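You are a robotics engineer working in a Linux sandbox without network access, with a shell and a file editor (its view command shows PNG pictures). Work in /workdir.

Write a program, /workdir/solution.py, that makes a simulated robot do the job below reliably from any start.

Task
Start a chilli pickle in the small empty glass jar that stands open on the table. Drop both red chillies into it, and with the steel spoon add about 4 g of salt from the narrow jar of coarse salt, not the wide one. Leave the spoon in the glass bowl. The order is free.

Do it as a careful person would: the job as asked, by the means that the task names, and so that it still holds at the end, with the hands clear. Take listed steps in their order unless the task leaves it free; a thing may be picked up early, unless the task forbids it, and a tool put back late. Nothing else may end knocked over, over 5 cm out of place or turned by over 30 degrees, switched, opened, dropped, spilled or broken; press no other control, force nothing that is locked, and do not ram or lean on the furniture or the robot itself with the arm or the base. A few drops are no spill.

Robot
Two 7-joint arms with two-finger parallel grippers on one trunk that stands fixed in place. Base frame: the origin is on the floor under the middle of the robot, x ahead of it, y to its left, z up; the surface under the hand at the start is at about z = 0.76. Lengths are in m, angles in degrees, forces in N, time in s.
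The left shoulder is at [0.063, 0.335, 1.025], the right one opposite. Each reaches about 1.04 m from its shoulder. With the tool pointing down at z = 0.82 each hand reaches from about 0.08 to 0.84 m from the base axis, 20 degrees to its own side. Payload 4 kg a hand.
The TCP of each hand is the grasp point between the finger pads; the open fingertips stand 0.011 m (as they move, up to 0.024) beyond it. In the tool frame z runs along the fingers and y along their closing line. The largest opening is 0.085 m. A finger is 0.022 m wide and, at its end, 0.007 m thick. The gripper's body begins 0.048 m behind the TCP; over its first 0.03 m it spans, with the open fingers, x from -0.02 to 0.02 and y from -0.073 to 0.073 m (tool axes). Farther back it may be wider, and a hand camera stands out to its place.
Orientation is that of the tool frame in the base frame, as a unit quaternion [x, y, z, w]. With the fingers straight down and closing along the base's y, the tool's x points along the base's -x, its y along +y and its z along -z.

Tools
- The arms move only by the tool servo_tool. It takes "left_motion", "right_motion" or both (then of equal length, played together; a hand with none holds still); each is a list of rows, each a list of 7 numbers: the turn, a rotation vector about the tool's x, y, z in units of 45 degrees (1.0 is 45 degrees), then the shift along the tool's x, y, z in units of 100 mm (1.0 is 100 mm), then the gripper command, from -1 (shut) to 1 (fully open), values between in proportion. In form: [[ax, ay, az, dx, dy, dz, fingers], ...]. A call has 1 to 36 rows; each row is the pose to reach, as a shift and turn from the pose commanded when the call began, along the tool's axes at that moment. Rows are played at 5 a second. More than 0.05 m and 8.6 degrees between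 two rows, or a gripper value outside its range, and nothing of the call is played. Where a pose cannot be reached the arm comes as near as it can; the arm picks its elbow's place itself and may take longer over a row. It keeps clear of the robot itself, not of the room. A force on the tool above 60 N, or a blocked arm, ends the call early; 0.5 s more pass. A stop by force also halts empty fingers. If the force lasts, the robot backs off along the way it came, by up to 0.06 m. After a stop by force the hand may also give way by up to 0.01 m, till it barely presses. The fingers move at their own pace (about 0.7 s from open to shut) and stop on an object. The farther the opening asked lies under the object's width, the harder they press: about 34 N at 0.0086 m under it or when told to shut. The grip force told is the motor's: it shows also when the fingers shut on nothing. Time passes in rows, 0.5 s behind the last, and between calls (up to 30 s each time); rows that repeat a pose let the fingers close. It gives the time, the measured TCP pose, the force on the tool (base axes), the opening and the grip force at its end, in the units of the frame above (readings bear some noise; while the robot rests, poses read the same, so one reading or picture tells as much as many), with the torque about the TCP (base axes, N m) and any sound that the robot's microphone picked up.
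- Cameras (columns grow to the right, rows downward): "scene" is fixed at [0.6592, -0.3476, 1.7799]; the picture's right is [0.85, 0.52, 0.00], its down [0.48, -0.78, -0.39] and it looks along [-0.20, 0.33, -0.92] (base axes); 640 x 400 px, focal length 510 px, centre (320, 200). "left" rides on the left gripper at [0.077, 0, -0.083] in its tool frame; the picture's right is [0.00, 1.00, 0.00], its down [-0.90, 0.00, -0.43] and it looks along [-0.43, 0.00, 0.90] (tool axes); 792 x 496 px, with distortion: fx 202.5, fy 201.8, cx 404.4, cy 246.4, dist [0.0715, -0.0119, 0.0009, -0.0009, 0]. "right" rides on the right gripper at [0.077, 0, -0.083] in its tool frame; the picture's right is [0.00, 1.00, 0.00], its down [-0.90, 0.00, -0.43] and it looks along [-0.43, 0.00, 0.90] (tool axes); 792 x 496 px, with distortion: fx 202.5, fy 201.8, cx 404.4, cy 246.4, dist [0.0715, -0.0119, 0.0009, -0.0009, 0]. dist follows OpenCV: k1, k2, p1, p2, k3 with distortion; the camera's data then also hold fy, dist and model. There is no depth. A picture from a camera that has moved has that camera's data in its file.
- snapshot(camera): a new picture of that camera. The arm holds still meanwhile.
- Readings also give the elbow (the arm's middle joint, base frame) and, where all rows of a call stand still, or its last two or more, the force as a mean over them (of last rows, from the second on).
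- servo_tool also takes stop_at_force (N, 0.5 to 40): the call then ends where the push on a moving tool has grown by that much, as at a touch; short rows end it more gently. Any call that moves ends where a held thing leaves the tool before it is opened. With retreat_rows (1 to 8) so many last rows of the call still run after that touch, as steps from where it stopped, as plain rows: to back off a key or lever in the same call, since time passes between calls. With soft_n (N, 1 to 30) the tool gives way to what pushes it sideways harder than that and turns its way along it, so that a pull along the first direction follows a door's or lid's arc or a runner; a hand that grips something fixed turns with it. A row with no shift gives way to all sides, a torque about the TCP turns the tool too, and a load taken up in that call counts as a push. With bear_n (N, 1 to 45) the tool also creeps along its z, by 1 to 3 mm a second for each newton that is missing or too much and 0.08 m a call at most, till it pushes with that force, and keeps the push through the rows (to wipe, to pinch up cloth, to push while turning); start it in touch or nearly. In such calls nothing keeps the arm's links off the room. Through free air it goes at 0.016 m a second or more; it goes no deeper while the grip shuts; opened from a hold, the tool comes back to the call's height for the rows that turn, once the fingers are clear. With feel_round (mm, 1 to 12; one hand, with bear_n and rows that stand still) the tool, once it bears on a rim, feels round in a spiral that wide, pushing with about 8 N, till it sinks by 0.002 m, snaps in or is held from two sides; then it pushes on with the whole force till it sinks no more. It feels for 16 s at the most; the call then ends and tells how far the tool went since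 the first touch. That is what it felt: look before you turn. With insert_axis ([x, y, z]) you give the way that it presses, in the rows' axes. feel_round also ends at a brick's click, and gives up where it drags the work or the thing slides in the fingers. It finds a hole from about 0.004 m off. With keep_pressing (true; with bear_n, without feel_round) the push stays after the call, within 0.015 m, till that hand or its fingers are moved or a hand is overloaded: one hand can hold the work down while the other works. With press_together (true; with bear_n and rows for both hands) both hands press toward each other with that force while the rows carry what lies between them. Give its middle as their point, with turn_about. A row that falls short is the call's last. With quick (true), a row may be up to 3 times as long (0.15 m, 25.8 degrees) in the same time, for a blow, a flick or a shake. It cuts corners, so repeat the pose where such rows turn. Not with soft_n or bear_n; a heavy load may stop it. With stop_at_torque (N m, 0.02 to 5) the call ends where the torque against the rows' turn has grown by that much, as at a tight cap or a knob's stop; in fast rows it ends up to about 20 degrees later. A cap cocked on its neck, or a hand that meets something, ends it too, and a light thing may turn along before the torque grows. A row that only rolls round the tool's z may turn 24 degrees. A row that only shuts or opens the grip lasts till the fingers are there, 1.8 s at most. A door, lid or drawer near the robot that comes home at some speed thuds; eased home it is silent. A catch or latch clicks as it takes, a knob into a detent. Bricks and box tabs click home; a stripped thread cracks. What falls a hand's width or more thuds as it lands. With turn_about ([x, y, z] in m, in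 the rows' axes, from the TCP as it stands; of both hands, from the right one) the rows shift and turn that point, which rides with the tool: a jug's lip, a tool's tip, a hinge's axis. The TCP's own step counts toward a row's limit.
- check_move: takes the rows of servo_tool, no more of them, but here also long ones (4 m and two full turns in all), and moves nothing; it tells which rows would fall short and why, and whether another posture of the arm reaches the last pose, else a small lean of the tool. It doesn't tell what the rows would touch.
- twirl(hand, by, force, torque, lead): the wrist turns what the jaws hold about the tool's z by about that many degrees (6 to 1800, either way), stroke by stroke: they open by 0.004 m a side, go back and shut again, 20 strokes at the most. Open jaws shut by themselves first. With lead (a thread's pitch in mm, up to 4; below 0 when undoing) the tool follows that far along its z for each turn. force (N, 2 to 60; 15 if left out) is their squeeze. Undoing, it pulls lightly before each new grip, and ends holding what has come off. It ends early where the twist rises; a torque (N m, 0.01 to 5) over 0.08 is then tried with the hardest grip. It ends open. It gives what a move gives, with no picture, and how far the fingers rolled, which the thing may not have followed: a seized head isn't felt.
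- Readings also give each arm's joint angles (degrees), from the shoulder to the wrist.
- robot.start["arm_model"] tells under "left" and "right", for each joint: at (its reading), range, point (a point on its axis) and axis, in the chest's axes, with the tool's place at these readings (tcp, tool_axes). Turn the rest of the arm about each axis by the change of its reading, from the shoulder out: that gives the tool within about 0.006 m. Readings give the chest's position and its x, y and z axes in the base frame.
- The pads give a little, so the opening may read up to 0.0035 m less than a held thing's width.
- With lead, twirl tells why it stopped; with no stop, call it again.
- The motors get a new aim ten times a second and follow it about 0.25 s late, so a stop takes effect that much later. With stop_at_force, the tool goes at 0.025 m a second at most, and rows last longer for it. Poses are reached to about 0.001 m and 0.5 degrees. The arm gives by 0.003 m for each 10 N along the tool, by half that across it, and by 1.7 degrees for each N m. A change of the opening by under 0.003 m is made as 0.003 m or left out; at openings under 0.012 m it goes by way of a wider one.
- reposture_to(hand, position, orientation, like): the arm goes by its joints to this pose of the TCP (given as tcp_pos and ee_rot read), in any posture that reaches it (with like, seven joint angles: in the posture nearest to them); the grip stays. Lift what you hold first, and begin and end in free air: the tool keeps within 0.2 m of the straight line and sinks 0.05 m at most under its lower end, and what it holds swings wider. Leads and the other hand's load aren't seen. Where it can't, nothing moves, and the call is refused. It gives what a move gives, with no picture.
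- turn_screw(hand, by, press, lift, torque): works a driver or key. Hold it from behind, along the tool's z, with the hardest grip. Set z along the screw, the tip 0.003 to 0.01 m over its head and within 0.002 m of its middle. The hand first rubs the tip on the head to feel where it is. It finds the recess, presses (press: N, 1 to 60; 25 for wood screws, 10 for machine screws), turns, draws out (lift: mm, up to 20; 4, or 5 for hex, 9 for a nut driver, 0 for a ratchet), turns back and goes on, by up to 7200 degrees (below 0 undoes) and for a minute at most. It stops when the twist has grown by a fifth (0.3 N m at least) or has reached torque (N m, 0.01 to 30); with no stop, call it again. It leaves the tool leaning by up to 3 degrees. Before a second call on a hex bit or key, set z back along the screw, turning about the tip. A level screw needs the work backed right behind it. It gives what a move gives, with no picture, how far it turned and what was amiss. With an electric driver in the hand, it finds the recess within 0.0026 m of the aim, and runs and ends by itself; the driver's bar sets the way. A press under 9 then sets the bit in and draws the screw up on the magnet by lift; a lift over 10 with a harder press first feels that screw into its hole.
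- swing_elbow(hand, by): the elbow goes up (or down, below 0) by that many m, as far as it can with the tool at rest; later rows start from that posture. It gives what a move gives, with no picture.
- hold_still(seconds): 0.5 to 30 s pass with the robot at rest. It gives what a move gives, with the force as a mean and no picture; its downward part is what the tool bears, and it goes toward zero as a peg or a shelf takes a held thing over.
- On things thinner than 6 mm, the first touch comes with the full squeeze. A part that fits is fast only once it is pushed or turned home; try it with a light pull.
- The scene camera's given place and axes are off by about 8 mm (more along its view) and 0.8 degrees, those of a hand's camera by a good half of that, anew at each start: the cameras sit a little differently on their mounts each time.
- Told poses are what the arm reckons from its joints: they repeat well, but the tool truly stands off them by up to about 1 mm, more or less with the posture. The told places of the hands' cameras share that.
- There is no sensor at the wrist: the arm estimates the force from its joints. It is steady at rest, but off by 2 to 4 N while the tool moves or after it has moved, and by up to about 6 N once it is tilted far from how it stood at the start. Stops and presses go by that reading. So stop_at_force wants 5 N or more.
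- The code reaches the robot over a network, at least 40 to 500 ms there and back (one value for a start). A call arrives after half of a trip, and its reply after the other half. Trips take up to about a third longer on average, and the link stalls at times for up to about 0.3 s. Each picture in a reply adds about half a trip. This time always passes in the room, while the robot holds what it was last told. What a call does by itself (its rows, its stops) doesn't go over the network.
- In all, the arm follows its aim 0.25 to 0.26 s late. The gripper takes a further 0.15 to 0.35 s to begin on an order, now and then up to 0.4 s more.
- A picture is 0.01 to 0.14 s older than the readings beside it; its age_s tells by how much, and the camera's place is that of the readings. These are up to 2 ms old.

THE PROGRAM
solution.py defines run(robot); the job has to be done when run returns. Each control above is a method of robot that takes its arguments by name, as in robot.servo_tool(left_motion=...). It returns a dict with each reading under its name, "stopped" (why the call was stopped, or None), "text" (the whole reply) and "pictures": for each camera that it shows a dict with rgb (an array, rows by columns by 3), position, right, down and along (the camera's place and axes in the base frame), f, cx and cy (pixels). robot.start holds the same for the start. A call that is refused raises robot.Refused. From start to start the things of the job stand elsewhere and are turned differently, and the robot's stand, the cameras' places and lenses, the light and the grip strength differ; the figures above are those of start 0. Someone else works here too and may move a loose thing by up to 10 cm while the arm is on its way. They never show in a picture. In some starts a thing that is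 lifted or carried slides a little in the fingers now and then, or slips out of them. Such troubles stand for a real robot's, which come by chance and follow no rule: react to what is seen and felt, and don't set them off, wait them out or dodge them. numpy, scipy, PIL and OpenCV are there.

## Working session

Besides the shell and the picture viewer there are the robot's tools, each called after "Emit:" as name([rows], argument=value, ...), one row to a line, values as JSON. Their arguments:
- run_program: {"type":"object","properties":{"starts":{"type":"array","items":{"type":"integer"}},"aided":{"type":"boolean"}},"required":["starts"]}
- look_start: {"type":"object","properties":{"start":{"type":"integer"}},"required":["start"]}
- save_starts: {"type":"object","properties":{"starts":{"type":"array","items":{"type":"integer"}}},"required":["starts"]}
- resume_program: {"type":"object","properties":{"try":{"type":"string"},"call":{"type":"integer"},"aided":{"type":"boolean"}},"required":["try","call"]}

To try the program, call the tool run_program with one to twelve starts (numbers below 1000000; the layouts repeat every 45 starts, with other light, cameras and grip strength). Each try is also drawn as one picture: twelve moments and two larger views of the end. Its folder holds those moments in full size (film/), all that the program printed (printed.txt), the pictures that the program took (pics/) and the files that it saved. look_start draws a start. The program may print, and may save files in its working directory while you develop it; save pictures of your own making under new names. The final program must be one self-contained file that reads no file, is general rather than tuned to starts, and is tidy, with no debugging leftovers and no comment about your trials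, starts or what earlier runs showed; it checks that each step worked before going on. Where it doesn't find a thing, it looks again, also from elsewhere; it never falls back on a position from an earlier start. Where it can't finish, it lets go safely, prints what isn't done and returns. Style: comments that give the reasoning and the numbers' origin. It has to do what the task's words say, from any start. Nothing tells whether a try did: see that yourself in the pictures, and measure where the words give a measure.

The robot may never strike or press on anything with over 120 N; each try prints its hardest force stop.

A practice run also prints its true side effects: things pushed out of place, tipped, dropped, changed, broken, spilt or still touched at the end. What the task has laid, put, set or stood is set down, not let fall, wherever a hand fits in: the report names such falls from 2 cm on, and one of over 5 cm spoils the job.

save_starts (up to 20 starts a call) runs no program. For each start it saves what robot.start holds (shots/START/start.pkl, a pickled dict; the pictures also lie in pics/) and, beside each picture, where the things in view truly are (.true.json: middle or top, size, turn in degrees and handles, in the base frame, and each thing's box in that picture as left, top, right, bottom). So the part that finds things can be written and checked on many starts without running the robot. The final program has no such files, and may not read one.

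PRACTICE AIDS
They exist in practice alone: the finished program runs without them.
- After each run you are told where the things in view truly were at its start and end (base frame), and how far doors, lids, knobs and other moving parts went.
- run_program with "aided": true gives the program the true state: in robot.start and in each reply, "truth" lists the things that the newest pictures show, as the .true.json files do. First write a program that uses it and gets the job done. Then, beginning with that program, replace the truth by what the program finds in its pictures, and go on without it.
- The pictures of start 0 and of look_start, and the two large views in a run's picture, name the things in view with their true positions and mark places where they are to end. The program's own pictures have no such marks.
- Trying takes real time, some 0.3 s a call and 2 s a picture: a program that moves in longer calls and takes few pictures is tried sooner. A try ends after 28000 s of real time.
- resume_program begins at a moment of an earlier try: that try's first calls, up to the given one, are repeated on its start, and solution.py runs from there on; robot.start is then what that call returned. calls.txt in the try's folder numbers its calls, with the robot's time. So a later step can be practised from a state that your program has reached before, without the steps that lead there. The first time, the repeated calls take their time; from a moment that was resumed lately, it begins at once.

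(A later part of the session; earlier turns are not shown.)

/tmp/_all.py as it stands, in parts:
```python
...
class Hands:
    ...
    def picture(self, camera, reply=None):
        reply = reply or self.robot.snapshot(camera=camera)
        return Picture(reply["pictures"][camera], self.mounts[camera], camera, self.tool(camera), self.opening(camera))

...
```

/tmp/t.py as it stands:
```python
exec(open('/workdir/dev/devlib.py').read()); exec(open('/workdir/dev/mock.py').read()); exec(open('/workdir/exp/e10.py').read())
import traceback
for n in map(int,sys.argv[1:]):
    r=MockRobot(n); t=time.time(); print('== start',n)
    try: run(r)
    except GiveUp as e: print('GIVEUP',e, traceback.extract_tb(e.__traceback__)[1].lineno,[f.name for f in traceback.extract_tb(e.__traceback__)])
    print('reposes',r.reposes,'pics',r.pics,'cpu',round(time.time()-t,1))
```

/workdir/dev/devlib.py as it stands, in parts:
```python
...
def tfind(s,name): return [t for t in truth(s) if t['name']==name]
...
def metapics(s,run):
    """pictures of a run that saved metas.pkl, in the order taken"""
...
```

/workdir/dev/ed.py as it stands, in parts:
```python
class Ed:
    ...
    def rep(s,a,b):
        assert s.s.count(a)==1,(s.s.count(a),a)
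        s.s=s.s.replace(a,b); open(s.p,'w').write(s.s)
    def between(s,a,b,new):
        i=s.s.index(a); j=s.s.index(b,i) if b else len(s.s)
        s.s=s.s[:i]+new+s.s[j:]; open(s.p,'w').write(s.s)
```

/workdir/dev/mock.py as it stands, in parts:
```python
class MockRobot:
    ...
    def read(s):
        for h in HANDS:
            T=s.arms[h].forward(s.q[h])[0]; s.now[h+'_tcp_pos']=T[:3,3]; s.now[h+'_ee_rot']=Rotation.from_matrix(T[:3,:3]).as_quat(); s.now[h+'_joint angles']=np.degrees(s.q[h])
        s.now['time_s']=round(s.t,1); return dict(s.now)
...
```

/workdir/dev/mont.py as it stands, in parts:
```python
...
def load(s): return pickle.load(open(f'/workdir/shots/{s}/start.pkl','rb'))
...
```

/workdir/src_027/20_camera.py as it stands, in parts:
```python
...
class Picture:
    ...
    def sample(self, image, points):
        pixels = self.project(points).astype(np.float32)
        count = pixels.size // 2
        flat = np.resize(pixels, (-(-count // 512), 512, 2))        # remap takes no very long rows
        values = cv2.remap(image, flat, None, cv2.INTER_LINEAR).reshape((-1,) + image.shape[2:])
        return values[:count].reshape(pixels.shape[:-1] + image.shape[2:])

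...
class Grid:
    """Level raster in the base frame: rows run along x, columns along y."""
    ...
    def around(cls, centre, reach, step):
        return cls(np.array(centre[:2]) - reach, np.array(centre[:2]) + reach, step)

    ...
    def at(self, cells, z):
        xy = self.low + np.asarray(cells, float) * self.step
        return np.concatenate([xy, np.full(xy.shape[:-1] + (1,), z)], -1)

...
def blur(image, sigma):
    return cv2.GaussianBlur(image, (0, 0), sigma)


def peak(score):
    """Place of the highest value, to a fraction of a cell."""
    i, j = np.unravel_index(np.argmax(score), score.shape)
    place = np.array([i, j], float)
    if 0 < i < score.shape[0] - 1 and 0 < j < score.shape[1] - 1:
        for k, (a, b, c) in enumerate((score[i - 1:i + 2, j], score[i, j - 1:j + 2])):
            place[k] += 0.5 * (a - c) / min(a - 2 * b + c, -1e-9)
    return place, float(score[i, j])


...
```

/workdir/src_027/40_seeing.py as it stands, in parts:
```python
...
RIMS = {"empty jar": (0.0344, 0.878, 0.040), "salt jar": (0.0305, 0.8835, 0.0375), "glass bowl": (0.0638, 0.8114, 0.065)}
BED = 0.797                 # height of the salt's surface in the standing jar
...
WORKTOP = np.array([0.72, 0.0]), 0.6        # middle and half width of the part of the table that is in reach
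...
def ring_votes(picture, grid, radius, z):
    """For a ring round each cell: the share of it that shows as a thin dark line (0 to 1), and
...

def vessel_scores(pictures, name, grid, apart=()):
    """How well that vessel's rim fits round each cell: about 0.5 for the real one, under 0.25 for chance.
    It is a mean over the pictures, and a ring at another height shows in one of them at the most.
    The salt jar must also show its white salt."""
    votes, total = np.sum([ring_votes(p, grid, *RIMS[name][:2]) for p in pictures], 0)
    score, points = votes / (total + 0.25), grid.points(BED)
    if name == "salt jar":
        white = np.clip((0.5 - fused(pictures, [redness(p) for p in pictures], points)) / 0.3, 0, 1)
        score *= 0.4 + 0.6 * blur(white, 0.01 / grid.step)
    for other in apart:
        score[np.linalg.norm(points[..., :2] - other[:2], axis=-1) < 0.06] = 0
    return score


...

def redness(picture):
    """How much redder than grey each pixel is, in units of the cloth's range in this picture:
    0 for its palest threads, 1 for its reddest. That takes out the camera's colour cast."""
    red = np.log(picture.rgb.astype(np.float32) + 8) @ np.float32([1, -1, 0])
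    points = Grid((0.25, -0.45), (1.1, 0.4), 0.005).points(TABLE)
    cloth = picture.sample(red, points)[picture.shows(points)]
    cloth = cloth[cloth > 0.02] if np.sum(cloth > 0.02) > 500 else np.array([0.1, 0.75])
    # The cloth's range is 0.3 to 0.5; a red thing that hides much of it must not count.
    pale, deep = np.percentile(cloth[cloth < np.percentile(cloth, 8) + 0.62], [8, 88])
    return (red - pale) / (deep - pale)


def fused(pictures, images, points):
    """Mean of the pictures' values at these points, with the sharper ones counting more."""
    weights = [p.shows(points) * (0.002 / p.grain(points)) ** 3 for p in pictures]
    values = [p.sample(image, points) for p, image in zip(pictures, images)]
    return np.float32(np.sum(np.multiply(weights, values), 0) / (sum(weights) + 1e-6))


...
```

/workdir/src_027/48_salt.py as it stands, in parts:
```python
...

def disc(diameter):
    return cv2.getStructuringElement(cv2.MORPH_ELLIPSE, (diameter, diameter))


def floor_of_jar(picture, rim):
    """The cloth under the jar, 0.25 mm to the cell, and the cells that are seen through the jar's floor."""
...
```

```bash
cd /workdir; grep -v "      pic" runs/027_start18/log.txt | cut -c1-200 | sed -n '1,12p;60,135p' ; awk '$1>240 && $1<300' runs/027_start18/moves.txt | cut -c1-200
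```

```text
salt jar [1.0097 0.4832 0.8835] 0.28
glass bowl [0.7637 0.138  0.8114] 0.57
empty jar [0.9976 0.1286 0.878 ] 0.5
   cand [ 0.618 -0.206  0.766] len 0.061 w 0.0127 str 2.74 score 3.03
   cand [0.629 0.448 0.766] len 0.052 w 0.0189 str 1.85 score 0.20
   cand [ 0.833 -0.463  0.766] len 0.068 w 0.0174 str 2.53 score 2.99
   spoon [50.8782  6.5327  0.0582  0.0004] 0.47
STEP look over the table 15.9 None
   check empty jar [0.9965 0.1295 0.878 ] [-0.001   0.0009  0.    ] 0.7 dip 55 [[0.996, 0.13, 0.819]]
   grains [[-47.0, -62.0], [-34.0, -46.0], [-34.0, 40.0], [-27.0, -84.0], [-23.0, -49.0], [20.0, 15.0], [21.0, -13.0], [71.0, -30.0]] [[0.996, 0.13, 0.819]]
   LATE left 0.004 0.1 42.4
   check empty jar [0.9953 0.13   0.878 ] [-0.0012  0.0005  0.    ] 0.58 dip 74 [[0.996, 0.13, 0.819]]
   held jar [ 0.0681  0.     -0.0289 26.7794] 0.58 [0.58, 0.58, 0.58, 0.26, 0.48, 0.58, 0.46]
   camera in jar frame [-0.0443  0.      0.0324]
   held spoon 0.061 [-0.0002  0.0002 -0.0132  0.6744 -0.862 ] 0.51 [0.0018 0.0067 0.1547]
   held spoon 0.075 [-0.0002 -0.0001 -0.0148 -0.0878 -0.1208] 0.41 [-0.0005  0.0042  0.1532]
   LOAD False 0.01 242.9
   held spoon 0.074 [ 0.0003  0.     -0.0161 -0.3258 -0.0126] 0.42 [-0.0007  0.004   0.1519]
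   LOAD True 2.72 248.2
   scooped 0.072 heap 0.0666
   check empty jar [0.9765 0.1603 0.878 ] [-0.0005 -0.0038  0.    ] 0.76 dip 33 [[0.978, 0.164, 0.819]]
   check empty jar [0.9769 0.1613 0.878 ] [0.0004 0.001  0.    ] 0.69 dip 37 [[0.978, 0.164, 0.819]]
   SALT load 2.72 spooned 2.72 total 2.72 264.0
   held jar [ 0.0681  0.     -0.0293 26.7753] 0.58 [0.58, 0.58, 0.46, 0.28, 0.58, 0.39, 0.58]
   camera in jar frame [-0.0439  0.      0.0322]
   elbow right [0.014 0.116 0.021] [-15.  45. -11. 104. -97.  71.  60.] (np.float64(0.0005822478536077773), np.float64(0.23775041602650845)) 269.1
   held spoon 0.06 [ 0.0009  0.0005 -0.0105 -1.6822 -0.2361] 0.44 [-0.004   0.0052  0.1574]
   held spoon 0.074 [ 0.0017 -0.     -0.0122 -2.344   0.0612] 0.4 [-0.0051  0.0038  0.1557]
   LOAD False 0.01 273.2
   held spoon 0.074 [ 0.0012  0.0001 -0.0088 -2.2201  0.1489] 0.42 [-0.0053  0.0036  0.1591]
   LOAD True 4.03 278.5
   scooped 0.0689 heap 0.0609
   held spoon 0.074 [ 0.0016 -0.0001 -0.0075 -2.4754 -0.0417] 0.4 [-0.0057  0.0041  0.1603]
   LOAD False 0.7 283.6
   shed 48.210333069149094
   held spoon 0.075 [ 0.0015 -0.     -0.0079 -2.4771  0.0593] 0.39 [-0.0058  0.0038  0.16  ]
   LOAD True 1.07 289.0
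   scooped 0.0625 heap 0.0611
   BARRED right the right hand has no level way to the place None
   BARRED right the right hand has no level way to the place None
MISHAP the right hand has no level way to the place 295.2 None [array([0.75 , 0.216, 1.009]), array([ 0.624, -0.107,  1.033])]
   BARRED right the right hand has no level way to the place None
   BARRED right the right hand has no level way to the place None
MISHAP the right hand has no level way to the place 299.0 None [array([0.75 , 0.216, 1.009]), array([ 0.624, -0.107,  1.033])]
   BARRED right the right hand has no level way to the place None
   BARRED right the right hand has no level way to the place None
MISHAP the right hand has no level way to the place 302.7 None [array([0.75 , 0.216, 1.009]), array([ 0.624, -0.107,  1.033])]
STEP add the salt 302.7 the right hand has no level way to the place
   elbow left [-0.007  0.086  0.019] [ 11.  59.  32.  65. -55.   0.  24.] (np.float64(0.0018676000394917554), np.float64(0.47269752487118344)) 311.3
   held jar [ 0.0582 -0.0002 -0.0392 38.9497] 0.62 [0.01, 0.62, 0.22, 0.51, 0.51, 0.45, 0.52]
   LATE left 0.0034 0.4 315.5
   held jar [ 0.0582 -0.0004 -0.0393 38.59  ] 0.67 [0.67, 0.67, 0.56, 0.52, 0.55, 0.55, 0.49]
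   set down True stopped in row 5 (left hand): the force on the tool changed by as much as was asked; the commanded pose now lies on the row's line, as far along as the tool got [-0.0642617  -0.025468
   check salt jar [1.0127 0.4828 0.8835] [ 0.0026 -0.     -0.0029] 0.74 dip 59 [[1.013, 0.483, 0.821]]
STEP put the salt jar back 327.7 None
   elbow left [0.074 0.123 0.03 ] [ 66.  19.  38. 100.  12.  23. -34.] (np.float64(0.002501999200639314), np.float64(0.39768863897281753)) 334.6
   held spoon 0.194 [ 0.0002 -0.0001 -0.0062 -2.0601  0.3939] 0.5 [-0.0058  0.0028  0.1618]
   check glass bowl [0.7626 0.1397 0.8114] [-0.0005  0.0007  0.    ] 0.65 dip 37 [[0.763, 0.141, 0.787]]
   check glass bowl [0.7632 0.1419 0.8114] [0.0007 0.0022 0.    ] 0.68 dip 39 [[0.763, 0.141, 0.787]]
   spoon [245.3585  -2.1381   0.0575   0.0005] 0.38
STEP leave the spoon in the glass bowl 347.3 None
STEP keep the pickle jar still 347.3 None
   pinch plans [(np.float64(31.5), 'left'), (np.float64(14.8), 'right')]
   cand [ 0.621 -0.204  0.766] len 0.070 w 0.0102 str 3.25 score 3.74
   pod [ 0.6181 -0.2067  0.7645] [array([ 0.6217, -0.204 ,  0.7645])] (0.0, (0, 0, 0)) [[0.618, -0.205, 0.763], [0.835, -0.459, 0.764]]
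   grasp right chilli 0.0093 23.2 [1.3, 0.0, 0.7] 358.5
   elbow right [-0.022  0.052  0.016] [ 18.  69. -14.  46.  10.  -9.   4.] (np.float64(0.0018058085162521984), np.float64(0.5803181255575696)) 367.8
   check empty jar [0.9761 0.1627 0.878 ] [-0.0008  0.0014  0.    ] 0.59 dip 51 [[0.978, 0.164, 0.819]]
   check empty jar [0.9773 0.1622 0.878 ] [ 0.0012 -0.0005  0.    ] 0.59 dip 53 [[0.978, 0.164, 0.819]]
   check empty jar [0.9764 0.162  0.878 ] [-0.0009 -0.0003  0.    ] 0.73 dip 59 [[0.978, 0.164, 0.819]]
   dropped 513 [[0.985, 0.176, 0.808], [0.835, -0.459, 0.764]]
   pinch plans [(np.float64(25.3), 'right')]
   cand [ 0.833 -0.463  0.766] len 0.070 w 0.0120 str 3.05 score 3.36
   pod [ 0.8329 -0.4648  0.7645] [array([ 0.8337, -0.4647,  0.7645])] (7.5, (0, 15, 0)) [[0.985, 0.176, 0.808], [0.835, -0.459, 0.764], [1.021, -0.301, 0.763], [0.977, -0.257, 0.763]]
   LATE right 0.0038 0.5 384.6
   grasp right chilli 0.0099 23.4 [0.2, 0.0, -0.7] 388.7
   check empty jar [0.9766 0.1622 0.878 ] [0.0002 0.0002 0.    ] 0.48 dip 47 [[0.978, 0.164, 0.819]]
   check empty jar [0.9776 0.1625 0.878 ] [0.001  0.0004 0.    ] 0.48 dip 45 [[0.978, 0.164, 0.819]]
   check empty jar [0.9766 0.162  0.878 ] [-0.001  -0.0005  0.    ] 0.77 dip 53 [[0.978, 0.164, 0.819]]
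   dropped 931 [[0.985, 0.176, 0.808], [0.993, 0.158, 0.803]]
STEP drop both red chillies in 405.2 None
   check salt jar [1.0123 0.4823 0.8835] [-0.0004 -0.0005  0.    ] 0.77 dip 65 [[1.013, 0.483, 0.821]]
   check salt jar [1.0123 0.4824 0.8835] [0.     0.0002 0.    ] 0.73 dip 65 [[1.013, 0.483, 0.821]]
   check salt jar [1.0124 0.4825 0.8835] [0.0001 0.     0.    ] 0.74 dip 65 [[1.013, 0.483, 0.821]]
STEP leave the salt jar in its place 414.3 None
   check empty jar [0.9777 0.1631 0.878 ] [0.0011 0.0011 0.    ] 0.67 dip 64 [[0.978, 0.164, 0.819]]
   check empty jar [0.9778 0.1635 0.878 ] [0.0001 0.0003 0.    ] 0.7 dip 64 [[0.978, 0.164, 0.819]]
   check empty jar [0.9776 0.1637 0.878 ] [-0.0003  0.0003  0.    ] 0.68 dip 64 [[0.978, 0.164, 0.819]]
241.7 servo_tool ['bring_spoon', 'add_salt', 'insist'] ('right', 1, [0.6279, -0.1021, 1.0328], [-13, 45, -8, 104, -97, 74, 59], 0.0015, [0.9, -3.1, -1.8]) None ["right joints allow a turn about the to
242.9 servo_tool ['move_jar', 'bring_spoon', 'add_salt'] ('left', 2, [0.7021, 0.0954, 1.01], [22, 33, -11, 82, 43, 38, 40], 0.0741, [1.3, -2.5, -3.4]) None ["left joints allow a turn about the tool's 
248.2 servo_tool ['fill_spoon', 'add_salt', 'insist'] ('right', 22, [0.6282, -0.1015, 1.0325], [-14, 45, -10, 104, -97, 72, 60], 0.0015, [1.5, 0.1, -0.9]) None ["right joints allow a turn about the to
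250.7 servo_tool ['move_jar', 'part_hands', 'add_salt'] ('left', 8, [0.7503, 0.2156, 1.0099], [4, 33, -17, 82, 38, 32, 56], 0.0741, [0.9, -2.4, -2.2]) None ["left joints allow a turn about the tool's 
254.8 servo_tool ['reach', 'go_best', 'come_to'] ('right', 15, [0.8927, 0.1257, 1.0126], [16, 79, -18, 48, -144, 51, 78], 0.0015, [1.7, -3.0, -0.7]) None ["right joints allow a turn about the tool's z
256.7 servo_tool ['come_to', 'empty_spoon', 'add_salt'] ('right', 5, [0.8898, 0.119, 1.0057], [15, 67, -17, 56, -135, 28, 67], 0.0015, [2.0, -2.7, -0.1]) None ["right joints allow a turn about the too
264.0 servo_tool ['empty_spoon', 'add_salt', 'insist'] ('right', 24, [0.8991, 0.0913, 0.9978], [23, 67, 13, 25, -44, 42, 20], 0.0015, [-0.5, -0.1, 0.2]) None ["right joints allow a turn about the tool
267.6 servo_tool ['bring_spoon', 'add_salt', 'insist'] ('right', 10, [0.6289, -0.0998, 1.0327], [-26, 48, -30, 104, -91, 58, 61], 0.0015, [1.5, -2.0, 0.8]) None ["right joints allow a turn about the t
269.1 swing_elbow ['raise_elbow', 'bring_spoon', 'add_salt'] ('right', 0, [0.6283, -0.0998, 1.032], [-15, 45, -11, 104, -97, 71, 60], 0.0015, [1.4, -2.4, 0.2]) None []
271.1 servo_tool ['move_jar', 'bring_spoon', 'add_salt'] ('left', 6, [0.7126, 0.1199, 1.0027], [18, 33, -11, 84, 42, 35, 42], 0.0741, [1.4, -2.6, -3.0]) None ["left joints allow a turn about the tool'
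272.2 servo_tool ['bring_spoon', 'add_salt', 'insist'] ('right', 1, [0.6264, -0.1046, 1.0332], [-15, 44, -11, 106, -98, 71, 62], 0.0015, [2.7, -2.2, -1.0]) None ["right joints allow a turn about the t
273.2 servo_tool ['move_jar', 'bring_spoon', 'add_salt'] ('left', 2, [0.7022, 0.0954, 1.0089], [22, 33, -11, 83, 43, 38, 40], 0.0741, [1.6, -1.6, -2.0]) None ["left joints allow a turn about the tool'
278.5 servo_tool ['fill_spoon', 'add_salt', 'insist'] ('right', 22, [0.6258, -0.1033, 1.0326], [-16, 44, -13, 107, -99, 69, 62], 0.0015, [2.8, -0.8, -1.1]) None ["right joints allow a turn about the t
283.6 servo_tool ['fill_spoon', 'add_salt', 'insist'] ('right', 21, [0.6251, -0.1068, 1.0333], [-16, 44, -13, 107, -98, 70, 62], 0.0015, [1.2, -1.6, 0.3]) None ["right joints allow a turn about the to
289.0 servo_tool ['fill_spoon', 'add_salt', 'insist'] ('right', 22, [0.624, -0.1071, 1.0327], [-17, 44, -14, 107, -98, 68, 63], 0.0015, [1.0, -1.2, 0.4]) None ["right joints allow a turn about the too
291.5 servo_tool ['move_jar', 'part_hands', 'add_salt'] ('left', 8, [0.7506, 0.2163, 1.009], [4, 33, -16, 82, 37, 32, 56], 0.0741, [-1.5, -0.5, -2.1]) None ["left joints allow a turn about the tool's 
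293.4 hold_still ['feel', 'go_best', 'come_to'] ('left', 0, [0.7504, 0.2164, 1.009], [4, 33, -16, 82, 37, 32, 56], 0.0741, [-1.2, -0.6, -2.2]) ('right', 0, [0.6242, -0.1069, 1.0326], [-17, 44, -14, 10
295.2 hold_still ['feel', 'go_best', 'go_best'] ('left', 0, [0.7504, 0.2164, 1.009], [4, 33, -16, 82, 37, 32, 56], 0.0741, [-1.3, -0.6, -2.0]) ('right', 0, [0.6242, -0.1069, 1.0326], [-17, 44, -14, 10
297.1 hold_still ['feel', 'go_best', 'come_to'] ('left', 0, [0.7504, 0.2164, 1.009], [4, 33, -16, 82, 37, 32, 56], 0.0741, [-1.3, -0.6, -2.1]) ('right', 0, [0.6242, -0.1069, 1.0326], [-17, 44, -14, 10
299.0 hold_still ['feel', 'go_best', 'go_best'] ('left', 0, [0.7504, 0.2164, 1.009], [4, 33, -16, 82, 37, 32, 56], 0.0741, [-1.3, -0.5, -2.2]) ('right', 0, [0.6242, -0.1069, 1.0326], [-17, 44, -14, 10
```

```bash
cd /workdir; cat dev/t.py | head -40; ls dev; sed -n 1,200p dev/mock.py
```

```text
import sys
exec(open('/workdir/dev/devlib.py').read()); exec(open('/workdir/dev/mock.py').read()); exec(open(sys.argv[1]).read())
import traceback
if os.environ.get('Q'): DEBUG=lambda *a:print(*a) if a[0]=='STEP' and os.environ['Q']=='2' else None
if os.environ.get('V'):
    _p=Hands.play
    def _play(self,hand,path,*a,**k):
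        r=_p(self,hand,path,*a,**k); T=self.tool(hand)
        print('     play',hand,len(path),T[:3,3].round(2),round(azimuth_of(T[:3,2])),round(dip_of(T[:3,2])),np.degrees(self.joints(hand)).round().astype(int).tolist(),[f.name for f in traceback.extract_stack()][2:5]); return r
    Hands.play=_play
for n in map(int,sys.argv[2:]):
    r=ROBOT=MockRobot(n); t=time.time(); print('== start',n)
    try: run(r)
    except GiveUp as e: print('GIVEUP',e, traceback.extract_tb(e.__traceback__)[1].lineno,[f.name for f in traceback.extract_tb(e.__traceback__)])
    print('t',r.t.__round__(),'reposes',r.reposes,'pics',r.pics,'cpu',round(time.time()-t,1))
bare.py
base.py
build.sh
cache_009_1.pkl
cache_009_18.pkl
cache_009_3.pkl
cache_009_4.pkl
cache_009_5.pkl
cache_009_6.pkl
cache_010_1.pkl
cache_010_4.pkl
cache_010_6.pkl
cache_010_9.pkl
cache_011_1.pkl
cache_011_4.pkl
cache_011_6.pkl
cache_011_9.pkl
cache_012_3.pkl
cache_012_5.pkl
cache_012_7.pkl
cache_012_8.pkl
cache_counts.py
cache_loads.py
cam.py
cl.py
cnt.py
counts.pkl
counts.py
crop.py
debug.py
devlib.py
ed.py
exp1.py
kin.py
lab.py
lib0.py
loads.pkl
loads.py
mk_surv.py
mock.py
mont.py
mount2.pkl
mt.sh
pairs.pkl
pairs2.pkl
pairs2.py
singles.pkl
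sl.py
sp2.py
speckset.py
spoons.pkl
sub.py
surv_runs.pkl
sv.py
sv2.py
sv3.py
t.py
truth.py
class MockRobot:
    """kinematics only; pictures come from a survey run, perception is patched by mockjob()"""
    class Refused(Exception): pass
    def __init__(s,n):
        s.start=pickle.load(open(f'/workdir/shots/{n}/start.pkl','rb')); s.now=dict(s.start); s.t=0; s.n=n
        s.arms={h:Arm(s.start,h) for h in HANDS}; s.q={h:np.radians(s.start[h+'_joint angles']) for h in HANDS}
        s.cmd={h:s.arms[h].forward(s.q[h])[0] for h in HANDS}; s.log=[]; s.block={h:0 for h in HANDS}; s.reposes=0; s.pics=0; s.now['stopped']=None
    def read(s):
        for h in HANDS:
            T=s.arms[h].forward(s.q[h])[0]; s.now[h+'_tcp_pos']=T[:3,3]; s.now[h+'_ee_rot']=Rotation.from_matrix(T[:3,:3]).as_quat(); s.now[h+'_joint angles']=np.degrees(s.q[h])
        s.now['time_s']=round(s.t,1); return dict(s.now)
    def snapshot(s,camera):
        s.t+=.4; s.pics+=1; d=dict(s.start['pictures'][camera]); C=s.arms[camera].forward(s.q[camera])[0]@CAM
        d.update(position=C[:3,3],right=C[:3,0],down=C[:3,1],along=C[:3,2]); return dict(pictures={camera:d},text='')
    def hold_still(s,seconds): s.t+=seconds; return s.read()
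    def servo_tool(s,**k):
        for h in HANDS:
            if h+'_motion' in k:
                rows=k[h+'_motion']; assert 1<=len(rows)<=36
                P=[s.cmd[h]@pose(np.array(r[3:6])*.1,Rotation.from_rotvec(np.array(r[:3])*np.pi/4).as_matrix()) for r in rows]
                for A,B in zip([s.cmd[h]]+P,P):
                    d,a=gap(A,B); assert d<=0.05 and a<=8.6,(d,a)
                qs,e=s.arms[h].follow(s.q[h][None],[route([s.cmd[h]]+P,0.02,4)]); s.q[h]=qs[0,-1]; s.cmd[h]=P[-1]
                if e.max()>0.003: print('   MOCK short',h,e.max(),np.degrees(s.q[h]).round()); s.cmd[h]=s.arms[h].forward(s.q[h])[0]
                s.now[h+'_gripper_width']=max(s.block[h],(rows[-1][6]+1)*0.0425); s.t+=len(rows)*.2+.9
        return s.read()
    def reposture_to(s,hand,position,orientation,like):
        if os.environ.get('R'): print('   refuse',[f.name for f in traceback.extract_stack()][-7:-2]); raise s.Refused('no')
        T=pose(position,Rotation.from_quat(orientation).as_matrix()); q=s.arms[hand].approach(np.radians(like)[None],T[None],10)[0][0]
        s.t+=1+np.degrees(abs(q-s.q[hand]).max())/20; s.q[hand]=q; s.cmd[hand]=T; s.reposes+=1; return s.read()
def _swing(s,hand,by):
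    u=s.arms[hand].upright([s.cmd[hand]]); s.q[hand]=u[0 if s.q[hand][5]>0 else 1]; s.t+=3; return s.read()
MockRobot.swing_elbow=_swing
def _survey(self):
    n=self.robot.n; ROBOT.job=self
    self.look_from(VIEWS)
    real=glob.glob(f'/workdir/dev/cache_*_{n}.pkl')
    self.room.heights[:]=TABLE; P=self.room.grid.points(0)[...,:2]; T=truth(n)
    for t in T:
        if t['name'] not in RIMS and t['name'] not in('spoon','chilli') and t['foot_top_z'][1]>0.775 and max(t['size'][:2])<0.3:
            m=np.linalg.norm(P-t['centre'][:2],axis=-1)<min(t['size'][:2])/2+0.01; self.room.heights[m]=np.maximum(self.room.heights[m],min(0.885,t['foot_top_z'][1]+0.015))
    b=tfind(n,'glass bowl')[0]; R=turn(UP,b['yaw']+90); bc=np.array(b['centre'])
    for off,r,top in(((.192,.287),.068,.885),((-.148,.007),.045,.82),((-.098,.247),.08,.80),((.07,.27),.04,.83)):
        self.room.heights[np.linalg.norm(P-(bc+R@[*off,0])[:2],axis=-1)<r]=top
    if real: self.room.survey(survey(n,sorted(real)[-1].split('_')[-2]))
    for name in RIMS: self.note(name,np.array([*tfind(n,name)[0]['centre'][:2],RIMS[name][1]]))
    self.robot.spoon=leaning(self.places['glass bowl'],np.array([[b['yaw']+90+6.7,6.5,.0585,0]]))[0]
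    self.room.cloth=self.room.heights==TABLE
    self.robot.pods=[pose([*t['centre'][:2],TABLE+POD_RADIUS],axes(UP,heading(t['yaw']+90))) for t in tfind(n,'chilli')[:2]]
    self.robot.salt=0
def _grasp(self,hand,name,widths,in_hand,balls):
    self.robot.block[hand]=sum(widths)/2; _g(self,hand,name,widths,in_hand,balls)
    if name=='chilli':
        P=self.robot.pods; P.pop(int(np.argmin([gap(p,self.tool(hand))[0] for p in P])))
def _release(self,hand,opening):
    T=self.tool(hand)@self.in_hand[hand]
    if self.held[hand]=='spoon': self.robot.spoon=T
    if self.held[hand]=='chilli' and T[2,3]<0.8: self.robot.pods.append(T)
    self.robot.block[hand]=0; _r(self,hand,opening)
_g,_r=Job.grasp,Job.release
Job.survey=_survey; Job.grasp=_grasp; Job.release=_release
Job.still_there=lambda s,n,h,b=0:s.view(h)
TAG=lambda t:None; TRUTH=lambda n:[]
fit_held_spoon=lambda *a,**k:(None,0)
find_leaning_spoon=lambda p,b:(ROBOT.spoon,1)
find_chillies=lambda p,g:[x.copy() for x in ROBOT.pods if np.all((g.cell(x[:3,3])>0)&(g.cell(x[:3,3])<g.shape))]
find_vessel=lambda p,n,near,*a:(np.array([*near[:2],RIMS[n][1]]),1)
fit_held_jar=lambda p,g:(g,1)
def salt_on_spoon(p,s,heaped): return (3.3 if ROBOT.job.salt==0 else 0.7) if heaped else 0
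_seen={}
def salt_by_colour(p,r):
    if id(p) not in _seen: ROBOT.salt+=3.3 if ROBOT.salt==0 else 0.7; _seen[id(p)]=(p,ROBOT.salt)
    return _seen[id(p)][1]
def salt_by_change(p,b,r): return salt_by_colour(p,r)
def red_in_jar(p,r): ROBOT.red=getattr(ROBOT,'red',0)+0.0003; return ROBOT.red
if os.environ.get('T'):
    RNG=np.random.default_rng(int(os.environ['T']))
    def _there(s,name,hand,b=0):
        R=s.robot; R.true=getattr(R,'true',None) or dict(s.places); p=s.view(hand)
        if name in s.room.glass and RNG.random()<0.08:
            for _ in range(30):
                new=R.true[name]+RNG.uniform(0.03,0.1)*heading(RNG.uniform(0,360)); r=RIMS[name][2]+0.012
                if s.room.height(circle(new,r,n=16)).max()<=TABLE and all(np.linalg.norm((new-o)[:2])>r+RIMS[k][2] for k,o in R.true.items() if k!=name and k in s.room.glass):
                    print('  MOVED',name,(new-R.true[name]).round(3),[f.name for f in traceback.extract_stack()][-5:-1])
                    if name=='glass bowl' and s.held['right']!='spoon': R.spoon=shifted(R.spoon,new-R.true[name])
                    R.true[name]=new; return None
        return p if np.linalg.norm((s.places[name]-R.true[name])[:2])<0.012 else None
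    Job.still_there=_there
    vessel_scores=lambda p,n,g,*a:np.exp(-np.sum((g.points(0)-ROBOT.true[n])[...,:2]**2,-1)/0.003**2)
    _servo=MockRobot.servo_tool
    def _slip(s,**k):
        r=_servo(s,**k)
        for h in HANDS:
            if h+'_motion' in k and s.block[h] and len(k[h+'_motion'])>2 and s.cmd[h][2,3]<0.96 and getattr(s,'fresh',0)>0:
                s.fresh-=1
                if RNG.random()<0.25:
                    print('  SLIPS',h,JOB.held[h]); s.block[h]=0; r[h+'_gripper_width']=s.now[h+'_gripper_width']=0.0
                    if JOB.held[h]=='chilli': s.pods.append(s.lastpod)
        return r
    MockRobot.servo_tool=_slip
    def _grasp2(self,hand,name,widths,in_hand,balls):
        global JOB; JOB=self; _grasp(self,hand,name,widths,in_hand,balls); self.robot.fresh=1; self.robot.lastpod=self.tool(hand)@in_hand
    Job.grasp=_grasp2
    def _release2(self,hand,opening):
        if self.robot.block[hand]==0: _r(self,hand,opening)
        else:
            if self.held[hand]=='salt jar' and hasattr(self.robot,'true'): self.robot.true['salt jar']=(self.tool(hand)@self.in_hand[hand])[:3,3]
            _release(self,hand,opening)
    Job.release=_release2
    def fit_held_spoon(p,t,g):
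        if RNG.random()<0.2: g=swung(shifted(g,[0,0,0.006]),np.array([0,0,.01]),[0,1,0],RNG.normal()*5)
        return g,1
    fit_held_jar=lambda p,g:(g,1 if RNG.random()>0.1 else 0.1)

_K=np.array([(666,163),(723,247),(619,258),(603,310),(624,297),(828,410),(710,428),(595,425),(633,460),(597,474),(495,472),(499,508),(503,533),(640,578),(430,195),(410,270),(458,266)],float)
_K=np.column_stack([(_K[:,1]-400)/2000+0.3-.148,(_K[:,0]-600)/2000-0.2+.007,0*_K[:,0]])
def _G():
    if not hasattr(ROBOT,'G'):
        b=tfind(ROBOT.n,'glass bowl')[0]; R=turn(UP,b['yaw']+90); ROBOT.G=(_K@R.T+[*b['centre'][:2],0])[:,:2]
        ROBOT.board=(np.array([[x,y,0] for x in np.arange(.12,.35,.005) for y in np.arange(-.4,-.255,.005)])@R.T+[*b['centre'][:2],0])[:,:2]; ROBOT.rng=np.random.default_rng(ROBOT.n)
    return ROBOT.G
def litter_round_jar(p,rim): return _G().copy(),ROBOT.board
def skipped_grains(a,b,rim):
    m=np.linalg.norm(a.G-b.G,axis=1)>0.001; return a.G[m],b.G[m&(np.linalg.norm(b.G-rim[:2],axis=1)<0.056)]
_pic=Job.picture
def _pic2(s,*a):
    p=_pic(s,*a); p.G=_G().copy(); return p
Job.picture=_pic2
_mv=Job.move
def _move(s,hand,*P,**k):
    r=_mv(s,hand,*P,**k)
    if k.get('stop_at_force')==8 and len(P) in(1,2) and abs(s.opening(hand)-0.07)<0.02 and s.tool(hand)[2,3]>0.87 and s.tool(hand)[2,3]<0.9 and abs(s.grip[hand])==1:
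        G=_G()
        for g in G:
            if np.linalg.norm(g-s.tool(hand)[:2,3])<0.039: g+=ROBOT.rng.uniform(0.007,0.033)*heading(ROBOT.rng.uniform(0,360))[:2]
    return r
Job.move=_move
```

```bash
cd /workdir; python3 - <<'E'
exec(open('/workdir/dev/ed.py').read())
e=Ed('src/40_seeing.py')
e.between('def vessel_scores(','def redness(','''def china(picture, grid, radius, z):
    """A saucer's rim draws the same line as a glass one. But round it there is more cloth to be seen than
    within it, by a share of 0.5 to 0.9; for glass that stays under 0.25. Returns the excess, cell by cell."""
    red = blur(picture.sample(redness(picture), grid.points(z)), 0.001 / grid.step)
    cloth = np.clip((cv2.dilate(red, disc(int(0.006 / grid.step) | 1)) + 0.1) / 0.3, 0, 1)
    n = int((radius + 0.015) / grid.step)
    outside, inside = (np.abs(np.hypot(*np.ogrid[-n:n + 1, -n:n + 1]) * grid.step - radius - more) < 0.0015 for more in (0.012, -0.008))
    return np.clip(cv2.filter2D(cloth, -1, outside / outside.sum() - inside / inside.sum()) - 0.25, 0, 1)


def vessel_scores(pictures, name, grid, apart=()):
    """How well that vessel's rim fits round each cell: about 0.5 for the real one, under 0.25 for chance.
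    A ring at another height fits in one picture at the most, so of several the best one counts half.
    The salt jar must also show its white salt."""
    votes, weights = np.moveaxis([ring_votes(p, grid, *RIMS[name][:2]) for p in pictures], 1, 0)
    votes -= weights * [china(p, grid, *RIMS[name][:2]) for p in pictures]
    score, points = votes.sum(0) / (weights.sum(0) + 0.25), grid.points(BED)
    if len(pictures) > 1:
        score = (score + np.min((votes.sum(0) - votes) / (weights.sum(0) - weights + 0.25), 0)) / 2
    if name == "salt jar":
        white = np.clip((0.5 - fused(pictures, [redness(p) for p in pictures], points)) / 0.3, 0, 1)
        score *= 0.4 + 0.6 * blur(white, 0.01 / grid.step)
    for other in apart:
        score[np.linalg.norm(points[..., :2] - other[:2], axis=-1) < 0.06] = 0
    return score


def find_vessel(pictures, name, near, reach, apart=()):
    """The best place for that vessel's rim within reach of near, and its score."""
    grid = Grid.around(near, reach + RIMS[name][0] + 0.015, 0.001 if reach < 0.05 else 0.002)
    within = np.abs(grid.points(0)[..., :2] - near[:2]).max(-1) <= reach
    cell, best = peak(vessel_scores(pictures, name, grid, apart) * within)
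    return grid.at(cell, RIMS[name][1]), best


''')
e=Ed('src/48_salt.py')
e.rep('''def disc(diameter):
    return cv2.getStructuringElement(cv2.MORPH_ELLIPSE, (diameter, diameter))


''','')
e=Ed('src/20_camera.py')
e.rep('''def peak(score):''','''def disc(diameter):
    return cv2.getStructuringElement(cv2.MORPH_ELLIPSE, (diameter, diameter))


def peak(score):''')
E
cat dev/ed.py; sed -n 38,80p src/40_seeing.py
cat > dev/sv4.py <<'E'
exec(open('/workdir/dev/devlib.py').read())
R=pickle.load(open('/workdir/dev/surv_runs.pkl','rb'))
for s,run in sorted(R.items()):
    P=metapics(s,run)[:6]; line_=f'{s:3d}'; t0=time.process_time()
    for name in ('salt jar','glass bowl','empty jar'):
        c=np.array(tfind(s%45,name)[0]['centre'])
        grid=Grid.around(WORKTOP[0],WORKTOP[1]+0.05,0.002)
        sc=vessel_scores(P,name,grid)
        pts=grid.points(0)[...,:2]
        near=np.linalg.norm(pts-c[:2],axis=-1)<0.006; far=(np.linalg.norm(pts-c[:2],axis=-1)>0.03)&(np.abs(pts-WORKTOP[0]).max(-1)<=0.6)
        b=pts[np.unravel_index(np.argmax(sc*far),sc.shape)]
        line_+=' | %.2f/%.2f %s'%(sc[near].max(),sc[far].max(),b.round(2))
    print(line_,round(time.process_time()-t0,1),flush=True)
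E
time python3 dev/sv4.py
```

```text
class Ed:
    def __init__(s,p): s.p='/workdir/'+p; s.s=open(s.p).read()
    def rep(s,a,b):
        assert s.s.count(a)==1,(s.s.count(a),a)
        s.s=s.s.replace(a,b); open(s.p,'w').write(s.s)
    def between(s,a,b,new):
        i=s.s.index(a); j=s.s.index(b,i) if b else len(s.s)
        s.s=s.s[:i]+new+s.s[j:]; open(s.p,'w').write(s.s)
        votes += slid(dark * weight, c * radius / grid.step, s * radius / grid.step)
        total += slid(weight, c * radius / grid.step, s * radius / grid.step)
    return votes / 48, total / 48


def china(picture, grid, radius, z):
    """A saucer's rim draws the same line as a glass one. But round it there is more cloth to be seen than
    within it, by a share of 0.5 to 0.9; for glass that stays under 0.25. Returns the excess, cell by cell."""
    red = blur(picture.sample(redness(picture), grid.points(z)), 0.001 / grid.step)
    cloth = np.clip((cv2.dilate(red, disc(int(0.006 / grid.step) | 1)) + 0.1) / 0.3, 0, 1)
    n = int((radius + 0.015) / grid.step)
    outside, inside = (np.abs(np.hypot(*np.ogrid[-n:n + 1, -n:n + 1]) * grid.step - radius - more) < 0.0015 for more in (0.012, -0.008))
    return np.clip(cv2.filter2D(cloth, -1, outside / outside.sum() - inside / inside.sum()) - 0.25, 0, 1)


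def vessel_scores(pictures, name, grid, apart=()):
    """How well that vessel's rim fits round each cell: about 0.5 for the real one, under 0.25 for chance.
    A ring at another height fits in one picture at the most, so of several the best one counts half.
    The salt jar must also show its white salt."""
    votes, weights = np.moveaxis([ring_votes(p, grid, *RIMS[name][:2]) for p in pictures], 1, 0)
    votes -= weights * [china(p, grid, *RIMS[name][:2]) for p in pictures]
    score, points = votes.sum(0) / (weights.sum(0) + 0.25), grid.points(BED)
    if len(pictures) > 1:
        score = (score + np.min((votes.sum(0) - votes) / (weights.sum(0) - weights + 0.25), 0)) / 2
    if name == "salt jar":
        white = np.clip((0.5 - fused(pictures, [redness(p) for p in pictures], points)) / 0.3, 0, 1)
        score *= 0.4 + 0.6 * blur(white, 0.01 / grid.step)
    for other in apart:
        score[np.linalg.norm(points[..., :2] - other[:2], axis=-1) < 0.06] = 0
    return score


def find_vessel(pictures, name, near, reach, apart=()):
    """The best place for that vessel's rim within reach of near, and its score."""
    grid = Grid.around(near, reach + RIMS[name][0] + 0.015, 0.001 if reach < 0.05 else 0.002)
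    within = np.abs(grid.points(0)[..., :2] - near[:2]).max(-1) <= reach
    cell, best = peak(vessel_scores(pictures, name, grid, apart) * within)
    return grid.at(cell, RIMS[name][1]), best


def redness(picture):
    """How much redder than grey each pixel is, in units of the cloth's range in this picture:
    0 for its palest threads, 1 for its reddest. That takes out the camera's colour cast."""
  0 | 0.54/0.16 [0.13 0.26] | 0.46/0.09 [ 0.75 -0.43] | 0.48/0.19 [0.13 0.27] 7.8
  1 | 0.37/0.15 [0.13 0.27] | 0.47/0.09 [ 0.75 -0.38] | 0.50/0.18 [0.12 0.28] 7.2
  2 | 0.43/0.07 [ 0.2  -0.33] | 0.52/0.12 [ 0.77 -0.42] | 0.61/0.13 [ 0.2  -0.34] 7.7
  3 | 0.52/0.13 [0.13 0.27] | 0.42/0.07 [ 0.75 -0.38] | 0.50/0.17 [0.12 0.28] 8.1
  4 | 0.17/0.16 [ 0.13 -0.26] | 0.43/0.04 [ 0.68 -0.35] | 0.52/0.16 [ 0.12 -0.26] 7.7
  5 | 0.40/0.15 [ 0.12 -0.28] | 0.41/0.05 [0.9  0.43] | 0.48/0.15 [ 0.12 -0.28] 7.7
  6 | 0.43/0.12 [ 0.12 -0.28] | 0.53/0.12 [ 0.77 -0.42] | 0.53/0.11 [0.96 0.12] 7.8
  7 | 0.21/0.12 [0.12 0.28] | 0.49/0.09 [ 0.77 -0.42] | 0.47/0.16 [0.12 0.28] 8.4
  8 | 0.48/0.13 [ 0.13 -0.27] | 0.50/0.09 [ 0.77 -0.33] | 0.50/0.18 [ 0.12 -0.27] 7.7
  9 | 0.19/0.10 [0.55 0.4 ] | 0.38/0.06 [ 0.77 -0.33] | 0.48/0.12 [ 0.75 -0.37] 8.1
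 10 | 0.35/0.06 [0.5  0.36] | 0.36/0.09 [ 0.75 -0.38] | 0.42/0.16 [0.94 0.02] 8.2
 11 | 0.35/0.08 [0.59 0.36] | 0.42/0.08 [ 0.82 -0.37] | 0.52/0.13 [ 0.62 -0.34] 8.1
 12 | 0.18/0.15 [0.52 0.36] | 0.48/0.08 [ 0.77 -0.37] | 0.50/0.18 [ 0.12 -0.27] 8.2
 13 | 0.37/0.11 [ 0.12 -0.27] | 0.46/0.09 [ 0.77 -0.37] | 0.48/0.13 [0.8  0.28] 8.3
 14 | 0.45/0.17 [ 0.13 -0.26] | 0.46/0.11 [ 0.77 -0.37] | 0.48/0.17 [ 0.12 -0.26] 7.8
 16 | 0.29/0.10 [0.2  0.14] | 0.29/0.06 [0.25 0.44] | 0.14/0.10 [0.2  0.15] 8.2
 17 | 0.49/0.15 [ 0.13 -0.27] | 0.19/0.06 [ 0.74 -0.32] | 0.28/0.18 [ 0.7  -0.28] 8.1
 18 | 0.10/0.11 [ 0.12 -0.27] | 0.55/0.05 [0.73 0.52] | 0.37/0.09 [0.59 0.38] 8.4
 19 | 0.37/0.07 [ 0.2  -0.35] | 0.38/0.13 [ 0.77 -0.38] | 0.54/0.11 [ 0.19 -0.36] 8.4
 20 | 0.30/0.09 [ 0.51 -0.07] | 0.49/0.07 [0.14 0.37] | 0.47/0.09 [0.19 0.35] 8.2
 21 | 0.42/0.13 [0.13 0.27] | 0.45/0.12 [ 0.81 -0.33] | 0.54/0.18 [0.12 0.27] 7.6
 22 | 0.37/0.06 [ 0.2  -0.33] | 0.43/0.07 [ 0.77 -0.37] | 0.58/0.11 [0.18 0.36] 8.3
 23 | 0.17/0.08 [0.2  0.19] | 0.46/0.11 [0.14 0.37] | 0.53/0.15 [ 0.2  -0.34] 8.3
 24 | 0.48/0.12 [0.13 0.25] | 0.46/0.08 [ 0.85 -0.43] | 0.44/0.13 [0.89 0.1 ] 8.2
 25 | 0.50/0.10 [ 0.98 -0.26] | 0.43/0.07 [0.16 0.1 ] | 0.36/0.13 [0.87 0.26] 8.5
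 26 | 0.24/0.11 [0.12 0.27] | 0.32/0.10 [ 0.75 -0.38] | 0.45/0.17 [0.12 0.28] 8.6
 27 | 0.26/0.08 [0.5  0.36] | 0.37/0.08 [ 0.75 -0.38] | 0.47/0.10 [ 0.7  -0.33] 8.2
 28 | 0.20/0.14 [0.52 0.36] | 0.42/0.06 [0.85 0.49] | 0.52/0.11 [ 0.12 -0.28] 8.3
 29 | 0.35/0.14 [ 0.12 -0.27] | 0.47/0.08 [ 0.77 -0.33] | 0.44/0.12 [0.12 0.21] 8.6
 47 | 0.14/0.13 [ 0.13 -0.27] | 0.36/0.14 [ 0.77 -0.42] | 0.29/0.17 [ 0.12 -0.28] 8.8
real	3m36.389s
user	4m19.831s
sys	0m17.478s
```

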